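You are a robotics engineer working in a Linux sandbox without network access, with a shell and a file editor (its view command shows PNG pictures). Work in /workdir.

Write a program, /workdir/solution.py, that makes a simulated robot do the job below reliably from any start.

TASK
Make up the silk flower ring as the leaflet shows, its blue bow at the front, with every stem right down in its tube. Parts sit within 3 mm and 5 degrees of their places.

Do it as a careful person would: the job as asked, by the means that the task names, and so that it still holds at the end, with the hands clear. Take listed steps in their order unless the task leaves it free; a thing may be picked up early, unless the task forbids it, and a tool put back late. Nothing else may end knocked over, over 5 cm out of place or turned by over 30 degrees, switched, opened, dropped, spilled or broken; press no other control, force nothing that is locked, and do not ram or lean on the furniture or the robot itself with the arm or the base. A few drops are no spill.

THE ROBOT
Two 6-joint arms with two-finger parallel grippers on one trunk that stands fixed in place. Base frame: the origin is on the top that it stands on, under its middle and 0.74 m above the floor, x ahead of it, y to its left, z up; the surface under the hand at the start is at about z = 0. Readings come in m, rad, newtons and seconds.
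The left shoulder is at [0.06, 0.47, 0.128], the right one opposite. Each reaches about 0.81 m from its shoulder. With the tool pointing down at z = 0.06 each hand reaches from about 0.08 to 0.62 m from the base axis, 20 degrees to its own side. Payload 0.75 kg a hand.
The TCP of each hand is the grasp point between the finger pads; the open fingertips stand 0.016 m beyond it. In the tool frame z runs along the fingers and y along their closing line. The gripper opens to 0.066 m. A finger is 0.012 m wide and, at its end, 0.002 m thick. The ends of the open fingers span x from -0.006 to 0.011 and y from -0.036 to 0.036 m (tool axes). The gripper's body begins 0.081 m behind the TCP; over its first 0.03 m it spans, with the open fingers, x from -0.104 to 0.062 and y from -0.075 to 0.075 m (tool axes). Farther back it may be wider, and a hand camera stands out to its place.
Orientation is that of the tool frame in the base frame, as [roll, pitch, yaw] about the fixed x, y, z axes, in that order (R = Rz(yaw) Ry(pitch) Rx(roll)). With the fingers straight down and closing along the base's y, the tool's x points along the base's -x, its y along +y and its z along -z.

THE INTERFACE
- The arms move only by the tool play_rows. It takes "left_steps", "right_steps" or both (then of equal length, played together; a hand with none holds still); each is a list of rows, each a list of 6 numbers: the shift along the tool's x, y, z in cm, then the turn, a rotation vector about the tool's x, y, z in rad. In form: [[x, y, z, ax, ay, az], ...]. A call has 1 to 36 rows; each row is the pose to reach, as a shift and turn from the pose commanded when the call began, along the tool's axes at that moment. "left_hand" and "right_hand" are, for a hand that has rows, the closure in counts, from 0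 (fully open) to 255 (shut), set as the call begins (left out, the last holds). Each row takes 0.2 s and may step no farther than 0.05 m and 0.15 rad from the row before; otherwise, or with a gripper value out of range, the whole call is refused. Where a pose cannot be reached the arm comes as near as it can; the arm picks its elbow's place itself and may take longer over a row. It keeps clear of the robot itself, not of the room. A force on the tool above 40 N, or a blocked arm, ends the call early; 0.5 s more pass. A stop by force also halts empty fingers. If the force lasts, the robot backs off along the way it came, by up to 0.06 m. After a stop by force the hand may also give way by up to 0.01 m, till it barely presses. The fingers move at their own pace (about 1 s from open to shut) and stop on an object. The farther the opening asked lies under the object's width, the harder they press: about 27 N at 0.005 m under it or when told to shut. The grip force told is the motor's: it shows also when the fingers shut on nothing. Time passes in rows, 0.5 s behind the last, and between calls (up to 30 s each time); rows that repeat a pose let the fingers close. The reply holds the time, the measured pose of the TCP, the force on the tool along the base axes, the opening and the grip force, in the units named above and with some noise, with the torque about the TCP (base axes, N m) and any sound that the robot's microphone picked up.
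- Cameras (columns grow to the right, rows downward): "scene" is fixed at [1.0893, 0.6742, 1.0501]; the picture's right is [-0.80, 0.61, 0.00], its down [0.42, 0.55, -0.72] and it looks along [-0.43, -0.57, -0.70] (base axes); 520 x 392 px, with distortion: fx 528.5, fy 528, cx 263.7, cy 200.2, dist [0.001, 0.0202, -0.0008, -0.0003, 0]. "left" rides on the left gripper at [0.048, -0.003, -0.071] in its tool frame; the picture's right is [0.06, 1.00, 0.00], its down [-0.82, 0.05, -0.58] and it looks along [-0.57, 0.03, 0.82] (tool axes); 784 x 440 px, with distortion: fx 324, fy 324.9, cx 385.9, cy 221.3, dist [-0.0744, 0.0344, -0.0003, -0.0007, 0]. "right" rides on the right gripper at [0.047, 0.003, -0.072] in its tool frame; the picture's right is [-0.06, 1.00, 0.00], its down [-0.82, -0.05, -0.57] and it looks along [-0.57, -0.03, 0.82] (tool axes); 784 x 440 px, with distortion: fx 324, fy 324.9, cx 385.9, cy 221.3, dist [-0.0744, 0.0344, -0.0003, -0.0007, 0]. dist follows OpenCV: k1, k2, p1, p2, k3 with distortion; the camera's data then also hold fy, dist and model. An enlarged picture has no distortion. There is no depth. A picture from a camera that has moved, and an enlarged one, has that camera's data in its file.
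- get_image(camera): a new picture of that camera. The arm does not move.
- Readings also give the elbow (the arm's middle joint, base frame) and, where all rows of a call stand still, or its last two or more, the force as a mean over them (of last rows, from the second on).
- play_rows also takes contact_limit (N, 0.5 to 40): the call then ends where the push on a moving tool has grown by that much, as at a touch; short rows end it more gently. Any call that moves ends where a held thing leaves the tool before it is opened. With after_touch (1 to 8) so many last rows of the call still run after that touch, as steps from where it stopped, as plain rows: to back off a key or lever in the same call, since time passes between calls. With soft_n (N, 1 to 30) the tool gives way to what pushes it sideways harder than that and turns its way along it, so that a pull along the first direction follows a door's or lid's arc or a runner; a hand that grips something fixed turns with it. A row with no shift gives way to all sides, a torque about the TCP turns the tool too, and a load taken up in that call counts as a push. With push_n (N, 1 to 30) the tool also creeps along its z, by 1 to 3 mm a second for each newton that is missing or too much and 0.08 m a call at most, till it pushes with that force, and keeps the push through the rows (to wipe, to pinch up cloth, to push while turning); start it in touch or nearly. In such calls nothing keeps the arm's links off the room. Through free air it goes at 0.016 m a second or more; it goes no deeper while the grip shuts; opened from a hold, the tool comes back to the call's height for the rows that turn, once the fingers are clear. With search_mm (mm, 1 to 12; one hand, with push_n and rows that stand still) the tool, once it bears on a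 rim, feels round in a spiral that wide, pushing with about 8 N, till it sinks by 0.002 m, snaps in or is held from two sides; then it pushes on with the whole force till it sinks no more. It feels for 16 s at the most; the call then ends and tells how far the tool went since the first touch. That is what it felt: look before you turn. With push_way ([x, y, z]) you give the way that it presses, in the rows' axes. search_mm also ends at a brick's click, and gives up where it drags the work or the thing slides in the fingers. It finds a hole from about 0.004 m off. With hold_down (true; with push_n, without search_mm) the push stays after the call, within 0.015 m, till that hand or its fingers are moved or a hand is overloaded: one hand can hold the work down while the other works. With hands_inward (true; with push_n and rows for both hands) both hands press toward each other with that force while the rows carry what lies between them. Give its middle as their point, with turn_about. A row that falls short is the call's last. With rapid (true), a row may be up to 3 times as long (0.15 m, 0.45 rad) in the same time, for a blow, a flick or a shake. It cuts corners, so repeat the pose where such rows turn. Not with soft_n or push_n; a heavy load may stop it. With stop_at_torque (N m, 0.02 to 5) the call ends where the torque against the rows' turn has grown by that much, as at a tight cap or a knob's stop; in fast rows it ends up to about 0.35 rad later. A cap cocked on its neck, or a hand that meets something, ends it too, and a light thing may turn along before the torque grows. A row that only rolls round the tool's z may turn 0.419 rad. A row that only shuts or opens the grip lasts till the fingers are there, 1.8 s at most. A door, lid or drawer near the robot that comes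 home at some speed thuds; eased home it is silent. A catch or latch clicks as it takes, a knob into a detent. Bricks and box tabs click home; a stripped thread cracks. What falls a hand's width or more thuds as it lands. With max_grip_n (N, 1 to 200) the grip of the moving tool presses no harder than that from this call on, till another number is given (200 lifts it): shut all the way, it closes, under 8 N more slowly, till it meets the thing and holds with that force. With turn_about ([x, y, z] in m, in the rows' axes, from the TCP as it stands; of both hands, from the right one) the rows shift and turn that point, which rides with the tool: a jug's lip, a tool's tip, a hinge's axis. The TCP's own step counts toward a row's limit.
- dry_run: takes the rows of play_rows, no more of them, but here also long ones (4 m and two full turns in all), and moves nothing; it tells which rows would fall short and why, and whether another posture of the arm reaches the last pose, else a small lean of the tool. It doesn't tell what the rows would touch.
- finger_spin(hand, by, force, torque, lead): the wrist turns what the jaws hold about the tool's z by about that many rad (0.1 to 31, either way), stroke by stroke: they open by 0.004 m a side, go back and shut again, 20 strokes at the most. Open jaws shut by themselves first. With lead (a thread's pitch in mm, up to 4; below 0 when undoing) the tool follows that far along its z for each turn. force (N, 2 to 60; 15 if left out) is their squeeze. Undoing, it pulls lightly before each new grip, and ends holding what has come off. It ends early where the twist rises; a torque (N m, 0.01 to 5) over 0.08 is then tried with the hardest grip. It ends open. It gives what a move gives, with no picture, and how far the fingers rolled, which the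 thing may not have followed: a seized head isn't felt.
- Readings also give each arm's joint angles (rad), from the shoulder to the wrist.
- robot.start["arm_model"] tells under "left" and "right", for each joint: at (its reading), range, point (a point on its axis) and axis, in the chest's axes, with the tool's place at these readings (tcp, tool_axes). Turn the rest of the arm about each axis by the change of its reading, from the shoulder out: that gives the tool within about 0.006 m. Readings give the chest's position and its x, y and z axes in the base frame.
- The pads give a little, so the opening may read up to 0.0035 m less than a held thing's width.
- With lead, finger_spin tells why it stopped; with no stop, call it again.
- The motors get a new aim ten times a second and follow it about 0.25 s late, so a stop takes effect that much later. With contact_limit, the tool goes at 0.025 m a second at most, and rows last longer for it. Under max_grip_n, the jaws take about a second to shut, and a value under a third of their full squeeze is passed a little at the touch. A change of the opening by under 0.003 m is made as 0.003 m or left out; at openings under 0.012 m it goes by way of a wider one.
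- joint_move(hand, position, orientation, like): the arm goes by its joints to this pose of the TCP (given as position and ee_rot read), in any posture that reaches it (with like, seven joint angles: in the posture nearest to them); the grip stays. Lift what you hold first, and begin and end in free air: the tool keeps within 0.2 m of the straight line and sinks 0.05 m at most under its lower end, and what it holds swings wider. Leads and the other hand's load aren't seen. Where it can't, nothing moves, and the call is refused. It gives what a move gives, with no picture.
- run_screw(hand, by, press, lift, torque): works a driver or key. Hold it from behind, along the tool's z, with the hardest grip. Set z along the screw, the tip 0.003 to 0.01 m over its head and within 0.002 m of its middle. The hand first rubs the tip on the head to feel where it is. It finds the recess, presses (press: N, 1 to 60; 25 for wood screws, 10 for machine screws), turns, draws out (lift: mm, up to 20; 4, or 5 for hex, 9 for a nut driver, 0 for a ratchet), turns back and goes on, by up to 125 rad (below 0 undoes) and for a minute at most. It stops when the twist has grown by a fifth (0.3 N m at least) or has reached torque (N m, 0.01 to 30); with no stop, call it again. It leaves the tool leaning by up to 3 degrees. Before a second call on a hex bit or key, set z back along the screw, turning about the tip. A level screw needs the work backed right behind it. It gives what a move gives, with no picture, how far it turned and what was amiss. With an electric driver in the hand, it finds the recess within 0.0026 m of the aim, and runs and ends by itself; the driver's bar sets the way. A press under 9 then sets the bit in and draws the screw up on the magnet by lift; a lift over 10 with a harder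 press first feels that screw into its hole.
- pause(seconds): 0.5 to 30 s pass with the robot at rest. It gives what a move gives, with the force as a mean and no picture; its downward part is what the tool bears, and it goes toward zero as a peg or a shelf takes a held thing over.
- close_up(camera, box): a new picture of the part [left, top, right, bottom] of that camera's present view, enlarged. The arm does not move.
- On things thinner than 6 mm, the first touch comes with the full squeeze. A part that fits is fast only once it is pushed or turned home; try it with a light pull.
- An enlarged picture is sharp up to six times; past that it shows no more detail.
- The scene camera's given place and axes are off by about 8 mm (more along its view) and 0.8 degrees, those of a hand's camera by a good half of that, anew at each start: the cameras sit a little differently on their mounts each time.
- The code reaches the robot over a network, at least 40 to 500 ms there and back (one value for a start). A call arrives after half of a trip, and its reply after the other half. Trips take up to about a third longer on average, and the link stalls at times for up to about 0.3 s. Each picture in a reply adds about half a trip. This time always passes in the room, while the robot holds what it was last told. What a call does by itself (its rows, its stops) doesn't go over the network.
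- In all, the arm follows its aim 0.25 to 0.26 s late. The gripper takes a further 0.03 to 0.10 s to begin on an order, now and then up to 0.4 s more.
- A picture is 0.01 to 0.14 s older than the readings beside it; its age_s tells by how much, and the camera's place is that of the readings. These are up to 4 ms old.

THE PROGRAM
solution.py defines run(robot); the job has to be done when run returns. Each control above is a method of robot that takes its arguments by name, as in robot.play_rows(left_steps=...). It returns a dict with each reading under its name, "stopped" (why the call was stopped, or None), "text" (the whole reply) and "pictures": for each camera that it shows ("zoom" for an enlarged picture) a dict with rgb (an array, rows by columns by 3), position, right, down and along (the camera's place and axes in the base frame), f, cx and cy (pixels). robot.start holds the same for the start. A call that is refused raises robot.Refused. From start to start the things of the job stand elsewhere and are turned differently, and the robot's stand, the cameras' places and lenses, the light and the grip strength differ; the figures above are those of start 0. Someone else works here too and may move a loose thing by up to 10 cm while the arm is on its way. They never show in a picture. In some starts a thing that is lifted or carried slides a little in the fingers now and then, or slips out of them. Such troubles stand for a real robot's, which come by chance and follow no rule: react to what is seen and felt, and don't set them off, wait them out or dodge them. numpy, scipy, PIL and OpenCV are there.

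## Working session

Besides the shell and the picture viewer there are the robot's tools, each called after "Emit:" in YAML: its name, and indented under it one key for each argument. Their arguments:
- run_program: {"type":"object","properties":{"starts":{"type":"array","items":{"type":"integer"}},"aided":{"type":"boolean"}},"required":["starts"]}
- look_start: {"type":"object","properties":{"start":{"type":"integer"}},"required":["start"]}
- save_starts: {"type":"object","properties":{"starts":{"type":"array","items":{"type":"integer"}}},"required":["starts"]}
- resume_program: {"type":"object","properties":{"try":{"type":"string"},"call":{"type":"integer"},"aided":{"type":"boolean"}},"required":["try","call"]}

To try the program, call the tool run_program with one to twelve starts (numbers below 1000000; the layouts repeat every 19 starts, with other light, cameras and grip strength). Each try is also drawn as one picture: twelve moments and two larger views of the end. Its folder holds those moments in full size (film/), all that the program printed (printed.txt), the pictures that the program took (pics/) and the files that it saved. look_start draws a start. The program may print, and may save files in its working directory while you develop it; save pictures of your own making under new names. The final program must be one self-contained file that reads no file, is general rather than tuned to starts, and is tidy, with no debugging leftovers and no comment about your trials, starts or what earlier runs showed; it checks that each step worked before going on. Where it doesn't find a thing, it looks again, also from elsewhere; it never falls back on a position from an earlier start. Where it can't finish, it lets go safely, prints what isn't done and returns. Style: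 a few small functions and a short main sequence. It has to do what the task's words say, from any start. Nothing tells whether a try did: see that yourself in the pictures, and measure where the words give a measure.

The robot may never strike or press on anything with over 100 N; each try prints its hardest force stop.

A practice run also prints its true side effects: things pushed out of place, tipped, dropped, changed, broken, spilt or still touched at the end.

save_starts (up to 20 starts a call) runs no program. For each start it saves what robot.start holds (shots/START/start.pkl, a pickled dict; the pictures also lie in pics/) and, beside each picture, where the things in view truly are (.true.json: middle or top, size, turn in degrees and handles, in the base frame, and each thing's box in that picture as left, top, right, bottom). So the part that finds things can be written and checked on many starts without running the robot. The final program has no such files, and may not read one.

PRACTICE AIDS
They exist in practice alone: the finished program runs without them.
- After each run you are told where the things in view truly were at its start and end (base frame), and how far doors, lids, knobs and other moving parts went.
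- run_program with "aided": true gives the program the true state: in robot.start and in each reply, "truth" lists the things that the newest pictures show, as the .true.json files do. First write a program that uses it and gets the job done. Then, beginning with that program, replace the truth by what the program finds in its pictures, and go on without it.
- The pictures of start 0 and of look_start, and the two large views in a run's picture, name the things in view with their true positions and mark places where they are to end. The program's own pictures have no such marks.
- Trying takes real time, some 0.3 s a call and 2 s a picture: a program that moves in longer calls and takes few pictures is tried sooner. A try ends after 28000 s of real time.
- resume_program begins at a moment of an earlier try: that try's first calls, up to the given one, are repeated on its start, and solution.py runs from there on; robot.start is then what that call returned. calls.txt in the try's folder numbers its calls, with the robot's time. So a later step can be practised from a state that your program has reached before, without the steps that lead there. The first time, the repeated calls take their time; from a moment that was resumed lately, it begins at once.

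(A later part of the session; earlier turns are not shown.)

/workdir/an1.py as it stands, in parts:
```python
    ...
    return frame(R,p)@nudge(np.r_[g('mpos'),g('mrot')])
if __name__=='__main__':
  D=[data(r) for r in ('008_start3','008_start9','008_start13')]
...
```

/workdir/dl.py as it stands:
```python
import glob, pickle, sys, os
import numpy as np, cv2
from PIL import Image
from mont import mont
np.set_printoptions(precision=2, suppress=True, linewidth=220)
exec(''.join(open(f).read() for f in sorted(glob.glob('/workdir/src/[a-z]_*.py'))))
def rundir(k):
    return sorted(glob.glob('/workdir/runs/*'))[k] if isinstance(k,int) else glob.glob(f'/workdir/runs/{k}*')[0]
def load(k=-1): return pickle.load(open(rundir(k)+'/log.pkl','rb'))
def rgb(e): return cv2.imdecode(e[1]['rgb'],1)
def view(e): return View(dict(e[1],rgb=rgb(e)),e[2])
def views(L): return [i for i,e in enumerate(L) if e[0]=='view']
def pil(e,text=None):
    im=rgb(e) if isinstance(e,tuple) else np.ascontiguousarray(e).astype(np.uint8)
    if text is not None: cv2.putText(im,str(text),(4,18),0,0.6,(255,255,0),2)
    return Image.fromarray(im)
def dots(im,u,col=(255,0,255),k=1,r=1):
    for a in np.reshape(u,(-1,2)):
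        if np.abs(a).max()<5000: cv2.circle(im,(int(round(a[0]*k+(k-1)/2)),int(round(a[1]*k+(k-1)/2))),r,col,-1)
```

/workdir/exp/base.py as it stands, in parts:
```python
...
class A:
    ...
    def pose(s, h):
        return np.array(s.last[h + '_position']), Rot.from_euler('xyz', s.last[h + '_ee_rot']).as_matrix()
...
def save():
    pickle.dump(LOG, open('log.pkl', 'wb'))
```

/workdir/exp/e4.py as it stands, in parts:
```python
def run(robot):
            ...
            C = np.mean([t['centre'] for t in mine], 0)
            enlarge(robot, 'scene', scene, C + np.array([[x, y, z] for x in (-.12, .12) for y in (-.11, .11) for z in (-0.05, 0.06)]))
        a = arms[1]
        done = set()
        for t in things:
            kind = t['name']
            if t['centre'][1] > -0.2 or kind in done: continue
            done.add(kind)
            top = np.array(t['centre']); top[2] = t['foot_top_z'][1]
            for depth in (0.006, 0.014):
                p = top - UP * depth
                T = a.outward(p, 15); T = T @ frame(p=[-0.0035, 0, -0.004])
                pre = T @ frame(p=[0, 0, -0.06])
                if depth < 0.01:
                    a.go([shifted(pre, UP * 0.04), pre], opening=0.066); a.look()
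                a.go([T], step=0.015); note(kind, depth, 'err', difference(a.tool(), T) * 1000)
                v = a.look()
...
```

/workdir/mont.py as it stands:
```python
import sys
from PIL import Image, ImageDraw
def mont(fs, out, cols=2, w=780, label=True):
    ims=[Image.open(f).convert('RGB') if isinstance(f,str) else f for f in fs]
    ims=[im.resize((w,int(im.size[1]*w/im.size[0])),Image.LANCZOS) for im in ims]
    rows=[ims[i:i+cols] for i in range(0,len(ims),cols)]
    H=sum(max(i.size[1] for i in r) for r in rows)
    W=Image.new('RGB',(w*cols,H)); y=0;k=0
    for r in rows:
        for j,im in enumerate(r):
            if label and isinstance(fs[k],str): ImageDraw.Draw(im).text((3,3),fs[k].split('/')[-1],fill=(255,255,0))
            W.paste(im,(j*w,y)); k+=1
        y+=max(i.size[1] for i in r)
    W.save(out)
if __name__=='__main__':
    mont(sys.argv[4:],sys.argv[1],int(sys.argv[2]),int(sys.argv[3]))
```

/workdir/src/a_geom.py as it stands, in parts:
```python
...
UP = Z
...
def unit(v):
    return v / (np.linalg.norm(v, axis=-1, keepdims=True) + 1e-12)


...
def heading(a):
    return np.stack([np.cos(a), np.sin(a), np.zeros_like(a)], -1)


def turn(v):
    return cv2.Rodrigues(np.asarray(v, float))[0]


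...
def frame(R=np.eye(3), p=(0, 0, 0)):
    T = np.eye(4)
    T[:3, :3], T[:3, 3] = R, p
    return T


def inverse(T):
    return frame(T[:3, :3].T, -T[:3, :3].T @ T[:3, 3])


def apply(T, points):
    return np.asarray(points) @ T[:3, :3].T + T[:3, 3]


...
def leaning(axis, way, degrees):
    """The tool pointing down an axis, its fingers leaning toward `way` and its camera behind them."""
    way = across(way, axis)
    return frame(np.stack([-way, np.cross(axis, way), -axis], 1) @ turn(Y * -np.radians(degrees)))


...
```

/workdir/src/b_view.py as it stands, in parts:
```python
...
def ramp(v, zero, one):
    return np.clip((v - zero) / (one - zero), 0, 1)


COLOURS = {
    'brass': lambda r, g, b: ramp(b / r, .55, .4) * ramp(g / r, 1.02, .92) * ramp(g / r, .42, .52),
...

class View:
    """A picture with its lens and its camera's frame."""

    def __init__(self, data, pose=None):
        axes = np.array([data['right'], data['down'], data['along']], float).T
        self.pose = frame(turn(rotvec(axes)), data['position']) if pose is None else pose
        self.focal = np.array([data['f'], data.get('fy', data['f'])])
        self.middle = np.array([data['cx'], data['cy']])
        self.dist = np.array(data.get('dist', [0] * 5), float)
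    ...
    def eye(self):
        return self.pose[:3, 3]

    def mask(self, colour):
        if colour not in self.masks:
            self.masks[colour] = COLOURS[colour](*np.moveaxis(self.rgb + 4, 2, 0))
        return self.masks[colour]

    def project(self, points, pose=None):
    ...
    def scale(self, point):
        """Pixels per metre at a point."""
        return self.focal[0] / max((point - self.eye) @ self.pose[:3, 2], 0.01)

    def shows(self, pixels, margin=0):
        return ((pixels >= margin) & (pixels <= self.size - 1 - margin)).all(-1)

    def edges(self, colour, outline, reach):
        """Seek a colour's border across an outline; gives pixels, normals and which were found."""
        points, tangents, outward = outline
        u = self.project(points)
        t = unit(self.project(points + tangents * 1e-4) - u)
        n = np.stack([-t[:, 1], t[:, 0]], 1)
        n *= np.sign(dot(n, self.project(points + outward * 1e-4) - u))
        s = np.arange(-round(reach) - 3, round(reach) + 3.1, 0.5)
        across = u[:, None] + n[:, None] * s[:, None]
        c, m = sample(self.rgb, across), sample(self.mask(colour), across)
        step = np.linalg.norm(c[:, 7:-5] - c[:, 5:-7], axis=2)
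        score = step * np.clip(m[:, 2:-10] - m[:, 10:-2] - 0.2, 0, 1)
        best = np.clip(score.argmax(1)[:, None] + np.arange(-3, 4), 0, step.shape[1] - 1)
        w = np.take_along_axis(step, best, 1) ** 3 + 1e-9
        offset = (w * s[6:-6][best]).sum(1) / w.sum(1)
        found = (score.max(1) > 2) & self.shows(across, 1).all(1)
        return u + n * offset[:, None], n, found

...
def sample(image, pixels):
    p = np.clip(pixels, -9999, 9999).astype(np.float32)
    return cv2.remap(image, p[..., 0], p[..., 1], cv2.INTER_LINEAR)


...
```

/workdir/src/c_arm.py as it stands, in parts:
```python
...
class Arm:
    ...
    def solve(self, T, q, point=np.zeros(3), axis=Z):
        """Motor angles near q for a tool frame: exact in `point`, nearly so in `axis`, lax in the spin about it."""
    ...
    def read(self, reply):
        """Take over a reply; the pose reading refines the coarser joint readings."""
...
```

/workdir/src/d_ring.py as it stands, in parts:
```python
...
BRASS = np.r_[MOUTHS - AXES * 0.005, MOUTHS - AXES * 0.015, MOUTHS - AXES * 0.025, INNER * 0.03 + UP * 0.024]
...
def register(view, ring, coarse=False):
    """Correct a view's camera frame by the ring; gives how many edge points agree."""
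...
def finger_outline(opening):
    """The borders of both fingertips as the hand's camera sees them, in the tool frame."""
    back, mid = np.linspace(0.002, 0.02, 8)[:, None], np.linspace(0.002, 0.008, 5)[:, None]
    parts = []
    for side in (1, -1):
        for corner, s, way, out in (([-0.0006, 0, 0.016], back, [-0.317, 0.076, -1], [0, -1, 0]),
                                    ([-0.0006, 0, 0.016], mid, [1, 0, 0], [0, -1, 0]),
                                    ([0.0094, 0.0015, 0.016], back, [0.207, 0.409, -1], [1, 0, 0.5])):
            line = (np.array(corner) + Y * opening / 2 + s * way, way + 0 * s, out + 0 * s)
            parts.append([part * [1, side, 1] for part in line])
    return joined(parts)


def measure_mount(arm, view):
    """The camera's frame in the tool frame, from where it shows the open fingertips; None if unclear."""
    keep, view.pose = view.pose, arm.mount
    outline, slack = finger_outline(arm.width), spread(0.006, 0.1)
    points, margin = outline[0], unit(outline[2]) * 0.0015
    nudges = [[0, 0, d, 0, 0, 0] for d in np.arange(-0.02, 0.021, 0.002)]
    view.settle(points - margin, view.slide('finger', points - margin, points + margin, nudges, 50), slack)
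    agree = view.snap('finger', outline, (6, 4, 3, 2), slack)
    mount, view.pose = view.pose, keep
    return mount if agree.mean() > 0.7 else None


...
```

View /workdir/v/m.png

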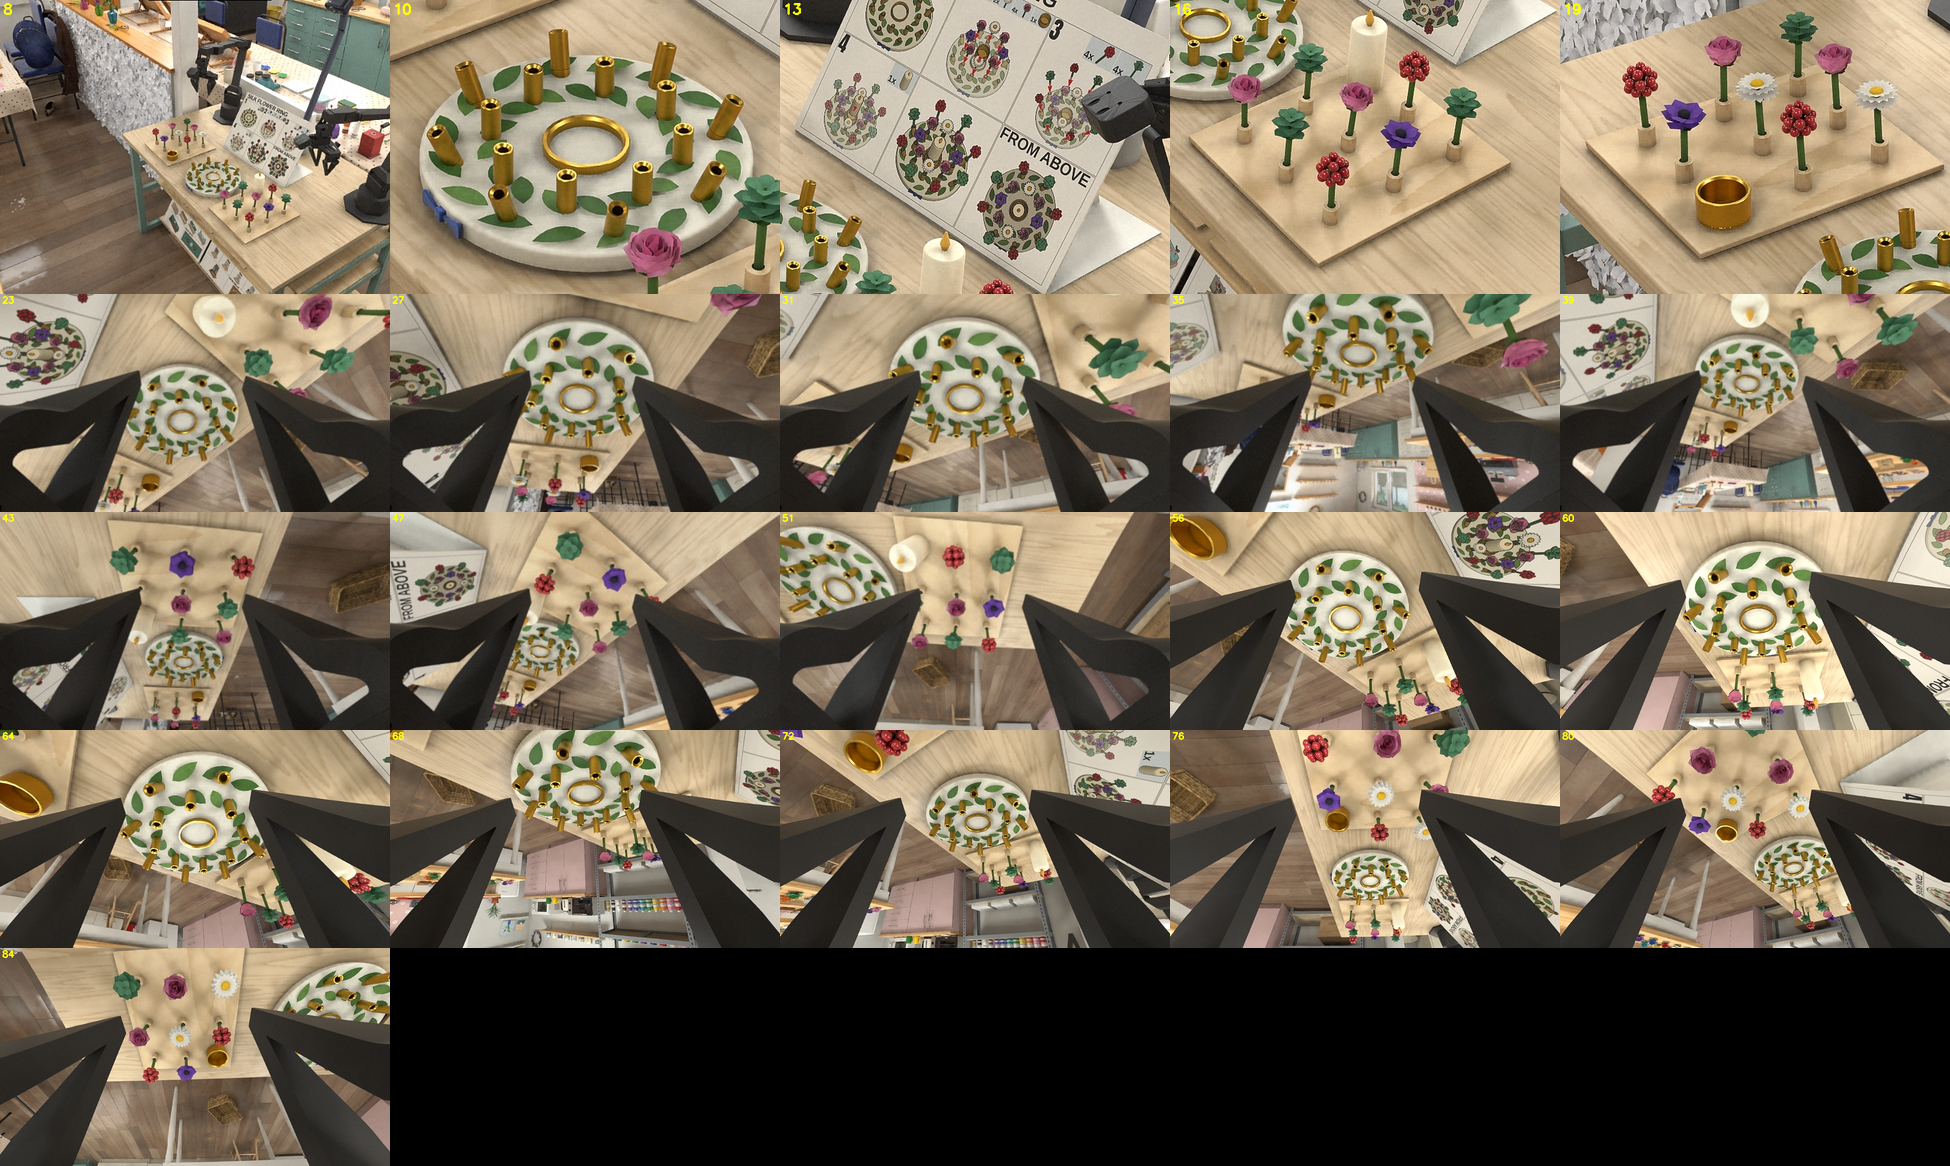

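```bash
cd /workdir; cat > col1.py <<'E'
from dl import *
import matplotlib; matplotlib.use('Agg'); import matplotlib.pyplot as plt
def data(r):
    L=load(r); ring=[e for e in L if e[0]=='ring'][0][1]['ring']; cal={e[1]['side']:e[1] for e in L if e[0]=='cal'}
    vs=[]
    for e in L:
        if e[0]=='sight':
            v=view(L[e[1]['id']]); v.pose=e[1]['T']; v.cam=e[1]['side']; v.k=e[1]['k']; v.id=e[1]['id']; vs.append(v)
        if e[0]=='rack':
            v=view(L[e[1]['id']]); v.cam='scene'; v.k=e[1]['side']; v.id=e[1]['id']; vs.append(v)
        if e[0]=='ring':
            v=view(L[e[1]['id']]); v.pose=e[1]['pose']; v.cam='scene'; v.k='ring'; v.id=e[1]['id']; vs.append(v)
    T=[e for e in L if e[0]=='truth'][0][1]['things']; b=T[0]; yaw=np.radians(b['yaw']-90)
    W=ring@inverse(frame(turn(UP*yaw),np.r_[b['centre'][:2],0]-heading(yaw)*0.0025))
    things=[(t['name'].replace('silk ','').split()[0],apply(W,np.r_[t['centre'][:2],t['foot_top_z'][1]])) for t in T[1:]]
    return L,ring,vs,things
if __name__=='__main__':
    fig,ax=plt.subplots(1,2,figsize=(19,10)); C={'rose':'m','berry':'r','anemone':'b','eucalyptus':'c','daisy':'y','stem':'g','wood':'brown','brass':'orange','white':'k','leaf':'lime'}
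    for r in sorted(glob.glob('runs/009*')):
        L,ring,vs,things=data(r[5:]); white={}
        for v in vs:
            if v.k in('ring',0):
                g=np.mgrid[-1:1:7j,-1:1:7j].reshape(2,-1).T*0.012
                c=np.median(sample(v.rgb,v.project(apply(ring,np.c_[g,0*g[:,0]+0.02]))[None])[0],0); white[v.cam]=c; print(r,v.cam,c,c/c[1])
        for v in vs:
            S=[]
            if v.k in (7,'left','right'):
                for k,p in things:
                    if v.k==7 and (p[1]>0)!=(v.cam=='left'): continue
                    u=v.project(p-UP*(0.003 if k=='daisy' else 0.012)); R=v.scale(p)*(0.003 if k=='daisy' else 0.012)
                    if v.shows(u,10): S.append((k,sample(v.rgb,u+np.random.uniform(-1,1,(1,12,2))*R*.7)[0]))
                    u=v.project(p-UP*0.05)
                    if v.cam=='scene' and v.shows(u,10):
                        c=sample(v.rgb,u+np.c_[np.arange(-12,13),np.zeros(25)][None])[0]; S.append(('stem',c[[c.sum(1).argmin()]])); S.append(('wood',c[[c.sum(1).argmax()]]))
            if v.k in ('ring',1):
                S.append(('brass',sample(v.rgb,v.project(apply(ring,BRASS))[None])[0]))
                c=sample(v.rgb,v.project(apply(ring,np.r_[heading(np.arange(40)*.157)*.095+UP*.02]))[None])[0]; S.append(('leaf',c[c[:,1]>c[:,0]*1.15]))
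            for k,c in S:
                for a,w in zip(ax,(1,white[v.cam]/white[v.cam][1])):
                    d=(c+4)/w; a.plot(np.log(d[:,0]/d[:,1]),np.log(d[:,2]/d[:,1]),'.',color=C[k],ms=3)
    for a in ax: a.grid(); a.set_xlim(-1.2,2.2); a.set_ylim(-2,1.5)
    plt.tight_layout(); plt.savefig('v/m.png',dpi=90)
E
python col1.py
```

```text
Traceback (most recent call last):
  File "/workdir/col1.py", line 2, in <module>
    import matplotlib; matplotlib.use('Agg'); import matplotlib.pyplot as plt
    ^^^^^^^^^^^^^^^^^
ModuleNotFoundError: No module named 'matplotlib'
```

View /workdir/v/m.png

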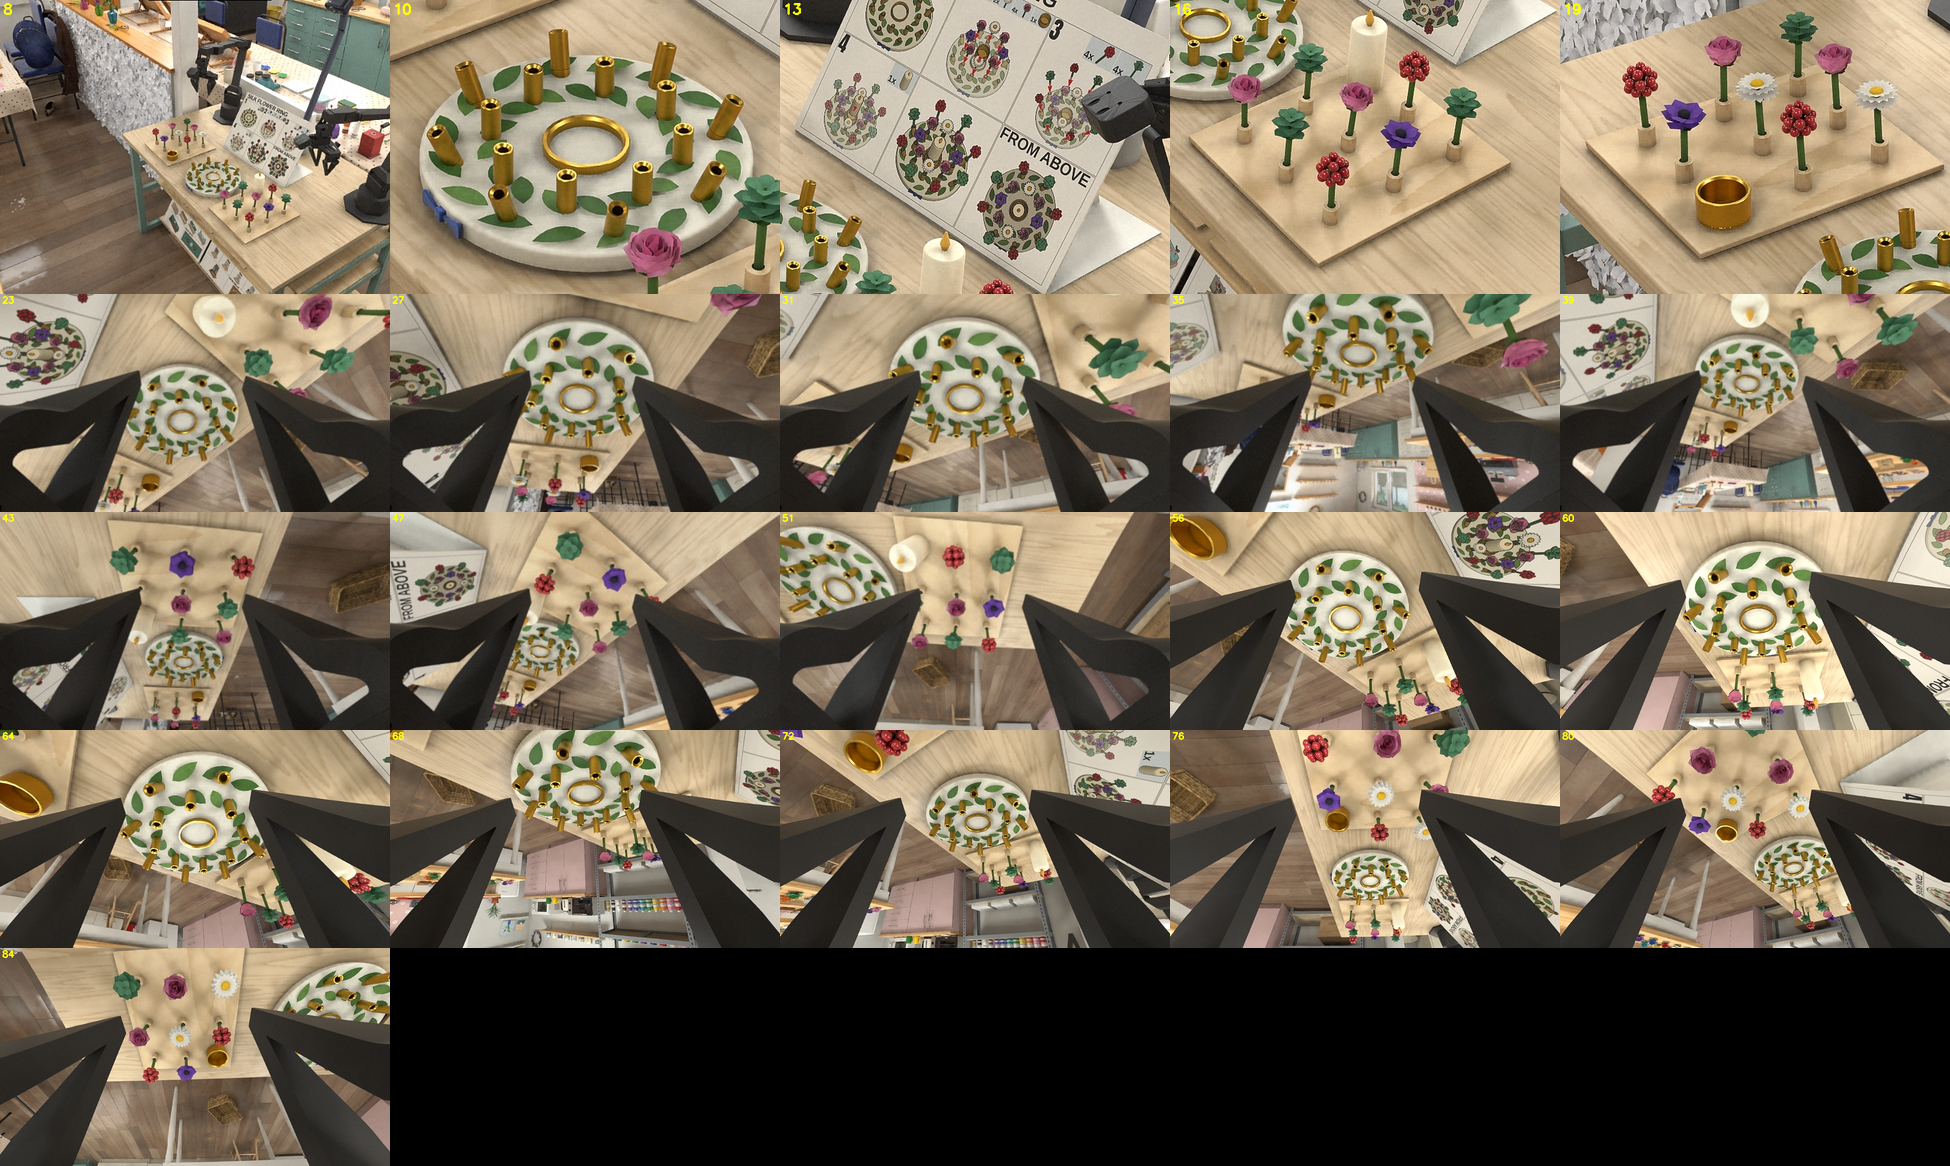

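```bash
cd /workdir; python - <<'E'
s=open('col1.py').read()
s=s.replace("import matplotlib; matplotlib.use('Agg'); import matplotlib.pyplot as plt\n","")
s=s.replace("fig,ax=plt.subplots(1,2,figsize=(19,10)); C={'rose':'m','berry':'r','anemone':'b','eucalyptus':'c','daisy':'y','stem':'g','wood':'brown','brass':'orange','white':'k','leaf':'lime'}",
"ax=[np.full((800,800,3),255,np.uint8) for _ in range(2)]; C={'rose':(255,0,255),'berry':(255,0,0),'anemone':(0,0,255),'eucalyptus':(0,200,200),'daisy':(200,200,0),'stem':(0,90,0),'wood':(120,70,30),'brass':(255,140,0),'leaf':(0,255,0)}\n    P=lambda x,y:np.c_[(x+1.2)*230,(1.5-y)*230]")
s=s.replace("a.plot(np.log(d[:,0]/d[:,1]),np.log(d[:,2]/d[:,1]),'.',color=C[k],ms=3)","dots(a,P(np.log(d[:,0]/d[:,1]),np.log(d[:,2]/d[:,1])),C[k])")
s=s[:s.index("    for a in ax: a.grid")]+'''    for a in ax:
        for t in np.arange(-2,2.1,.5):
            x,y=P(t,t)[0].astype(int); cv2.line(a,(x,0),(x,800),(150,150,150)); cv2.line(a,(0,y),(800,y),(150,150,150)); cv2.putText(a,str(t),(x,12),0,.45,0); cv2.putText(a,str(t),(0,y),0,.45,0)
    Image.fromarray(np.hstack(ax)).save('v/m.png')
'''
s=s.replace("print(r,v.cam,c,c/c[1])","print(v.cam,c.round(),c/c[1],end=' | ')")
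open('col1.py','w').write(s)
E
python col1.py
```

```text
scene [165. 161. 151.] [1.02 1.   0.93] | left [162. 157. 146.] [1.03 1.   0.93] | right [177. 171. 158.] [1.04 1.   0.92] | scene [152. 140. 124.] [1.08 1.   0.89] | left [168. 154. 137.] [1.09 1.   0.89] | right [195. 178. 160.] [1.09 1.   0.9 ] | scene [211. 205. 187.] [1.03 1.   0.91] | left [207. 203. 187.] [1.02 1.   0.92] | right [244. 240. 220.] [1.02 1.   0.92] | scene [178. 169. 149.] [1.05 1.   0.88] | left [176. 170. 152.] [1.04 1.   0.9 ] | right [182. 178. 158.] [1.02 1.   0.89] | scene [153. 154. 148.] [0.99 1.   0.96] | left [164. 156. 148.] [1.05 1.   0.95] | right [181. 183. 174.] [0.99 1.   0.95] | scene [167. 158. 142.] [1.06 1.   0.9 ] | left [205. 192. 171.] [1.07 1.   0.89] | right [190. 187. 169.] [1.02 1.   0.9 ] | 
```

View /workdir/v/m.png

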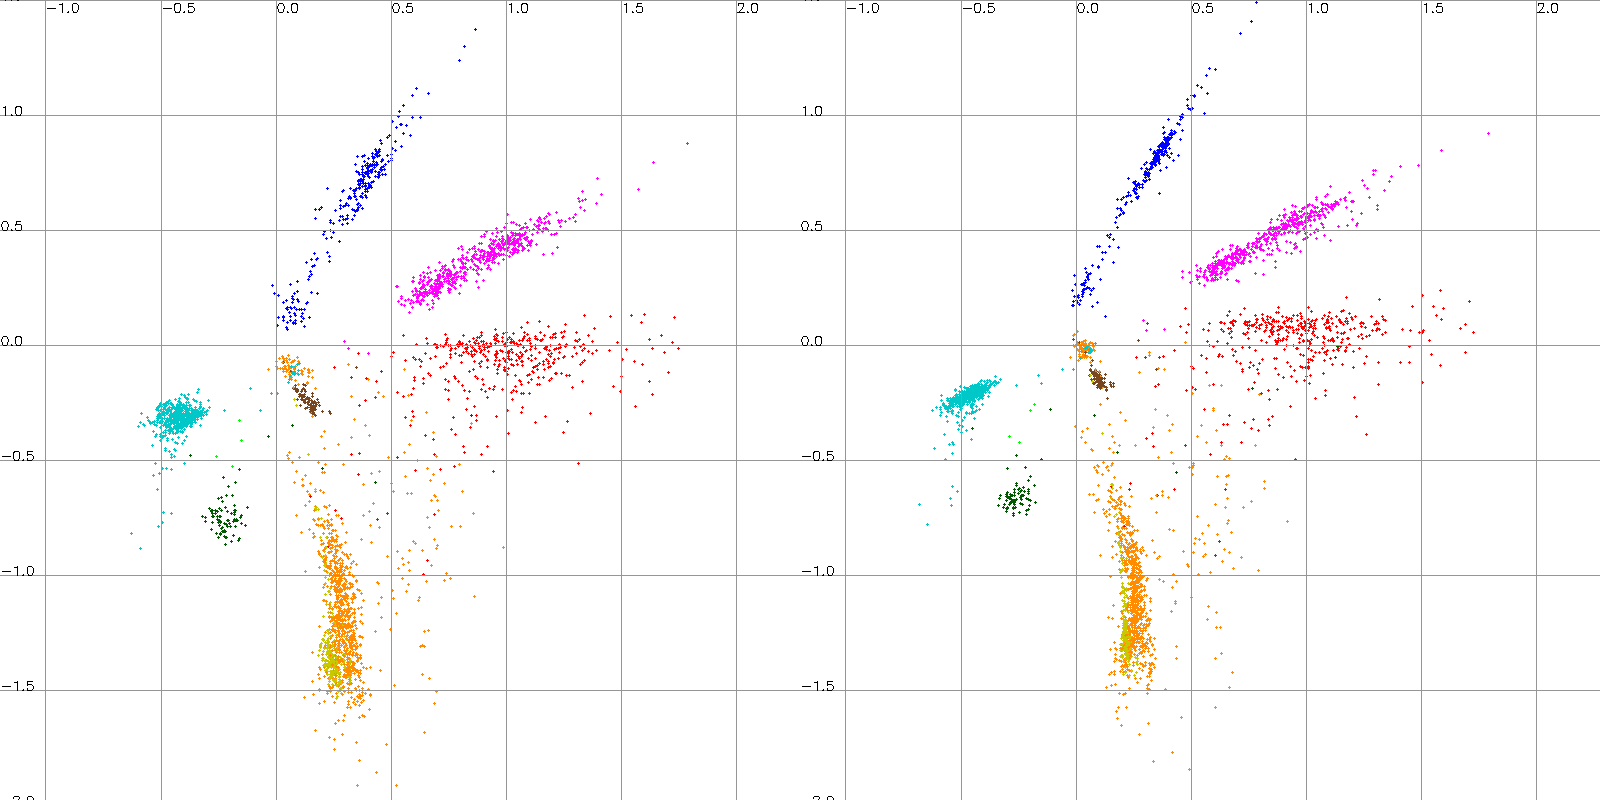

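```bash
cd /workdir; python - <<'E'
s=open('src/b_view.py').read()
old=s[s.index('COLOURS = {'):s.index('class View')]
new='''# Hue, its half width (degrees) and least saturation, in the plane of log(r/g) and log(b/g).
HUES = {'purple': (70, 20, 0.3), 'pink': (33, 15, 0.3), 'red': (-3, 20, 0.35), 'gold': (-70, 27, 0.45),
        'green': (-119, 22, 0.25), 'teal': (-163, 21, 0.25), 'blue': (122, 22, 0.35)}


def colour_mask(rgb, colour):
    r, g, b = np.moveaxis(rgb + 4, 2, 0)
    if colour == 'black':
        return ramp(r + g + b, 260, 190)
    x, y = np.log(r / g) - 0.06, np.log(b / g) + 0.12
    if colour == 'cream':
        return ramp(np.hypot(x, y), 0.16, 0.08) * ramp(g, 80, 120)
    hue, width, least = HUES[colour]
    off = np.abs((np.degrees(np.arctan2(y, x)) - hue + 180) % 360 - 180)
    return ramp(off, width + 4, width - 4) * ramp(np.hypot(x, y), least * 0.7, least * 1.3)


'''
s=s.replace(old,new)
s=s.replace("COLOURS[colour](*np.moveaxis(self.rgb + 4, 2, 0))","colour_mask(self.rgb, colour)")
s=s.replace("across = u[:, None]","cut = u[:, None]").replace("sample(self.rgb, across), sample(self.mask(colour), across)","sample(self.rgb, cut), sample(self.mask(colour), cut)").replace("self.shows(across, 1)","self.shows(cut, 1)")
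s=s.replace('''    def edges(self''','''    def patches(self, colour):
        """The ray through the middle of each whole patch of a colour, and the patch's angular radius."""
        solid = cv2.morphologyEx((self.mask(colour) > 0.5).astype(np.uint8), cv2.MORPH_CLOSE, np.ones((3, 3)))
        found = []
        for contour in cv2.findContours(solid, cv2.RETR_EXTERNAL, cv2.CHAIN_APPROX_SIMPLE)[0]:
            hull = cv2.convexHull(contour)[:, 0]
            if cv2.contourArea(contour) > max(6, 0.55 * cv2.contourArea(hull)) and self.shows(hull, 1).all():
                rays = self.rays(hull)
                R = leaning(-unit(rays.mean(0)), self.pose[:3, 0], 0)[:3, :3]
                m = cv2.moments(np.float32(1e3 * (rays @ R)[:, :2] / (rays @ R)[:, 2:]))
                found.append(np.r_[unit(R @ [m['m10'], m['m01'], m['m00'] * 1e3]), np.sqrt(m['m00'] / np.pi) / 1e3])
        return np.reshape(found, (-1, 4))

    def edges(self''')
open('src/b_view.py','w').write(s)
s=open('src/d_ring.py').read()
s=s.replace("'brass'","'gold'").replace("'finger'","'black'").replace("[-0.0006, 0, 0.016]","[-0.0015, 0, 0.016]").replace("[0.0094, 0.0015, 0.016]","[0.0085, 0.0015, 0.016]")
open('src/d_ring.py','w').write(s)
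E
cat > sv1.py <<'E'
from col1 import *
COL={'rose':'pink','berry':'red','anemone':'purple','eucalyptus':'teal','daisy':'gold'}
def tri(O):
    A=sum(np.eye(3)-np.outer(d,d) for e,d in O); b=sum((np.eye(3)-np.outer(d,d))@e for e,d in O); return np.linalg.solve(A,b)
R={k:[] for k in COL}
for r in sorted(glob.glob('runs/009*')):
    L,ring,vs,things=data(r[5:])
    print(r,[register(v,ring) for v in vs if v.k in('ring',0,1,2,5)])
    for k,p in things:
        O=[];rad=[]
        for v in vs:
            if v.cam!='scene' and (p[1]>0)!=(v.cam=='left'): continue
            if not hasattr(v,'P'): v.P={c:v.patches(c) for c in COL.values()}
            P=v.P[COL[k]]
            if not len(P): continue
            w=p-UP*0.01-v.eye; d=np.linalg.norm(np.cross(P[:,:3],w),axis=1); j=d.argmin()
            if d[j]<0.012: O.append((v.eye,P[j,:3])); rad.append(P[j,3]*np.linalg.norm(w))
        rad=np.array(rad); ok=np.abs(rad/np.median(rad)-1)<.2; O=[o for o,g in zip(O,ok) if g]
        q=tri(O); res=[np.linalg.norm(np.cross(d,q-e)) for e,d in O]
        R[k].append(np.r_[len(O),(q-p)*1000,np.median(rad)*1000,rad[ok].min()*1000,rad[ok].max()*1000,np.max(res)*1000])
for k in R: a=np.array(R[k]); print(k,'mean',a.mean(0),'sd',a.std(0),'min',a.min(0)[[0,5]],'max',a.max(0)[[6,7]])
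E
python sv1.py
```

```text
runs/009_start0 [273, 260, 246, 244, 251, 264, 247, 245, 248]
runs/009_start1 [298, 264, 229, 233, 243, 260, 254, 241, 243]
runs/009_start4 [275, 255, 221, 231, 242, 248, 263, 252, 250]
runs/009_start5 [269, 271, 236, 243, 247, 254, 233, 231, 248]
runs/009_start7 [263, 257, 207, 215, 245, 245, 227, 223, 240]
runs/009_start8 [260, 267, 243, 251, 237, 254, 246, 226, 245]
rose mean [  4.38  -0.44  -0.02 -12.53  16.6   15.65  17.36   1.61] sd [1.22 1.66 0.95 0.88 0.52 0.97 0.47 1.07] min [ 3.   12.58] max [18.12  4.65]
berry mean [  4.     1.46   0.01 -16.6   17.02  16.64  17.23   1.15] sd [0.88 1.42 1.08 1.21 0.15 0.49 0.2  0.58] min [ 3.   15.23] max [17.72  2.28]
anemone mean [  3.92  -0.91  -0.21 -10.21  18.36  16.72  19.01   1.46] sd [0.49 1.64 1.35 1.06 0.7  0.88 0.81 0.52] min [ 3.   15.01] max [20.04  2.6 ]
eucalyptus mean [  3.92  -1.94  -1.26 -12.38  17.56  16.79  18.17   1.46] sd [1.35 1.55 0.87 1.06 0.53 0.63 0.44 0.9 ] min [ 2.   15.52] max [19.04  3.76]
daisy mean [ 3.58  0.99 -1.98 -3.4   5.77  5.48  6.22  0.94] sd [0.76 1.2  0.66 1.05 0.23 0.42 0.2  0.73] min [2.   4.86] max [6.51 2.36]
```

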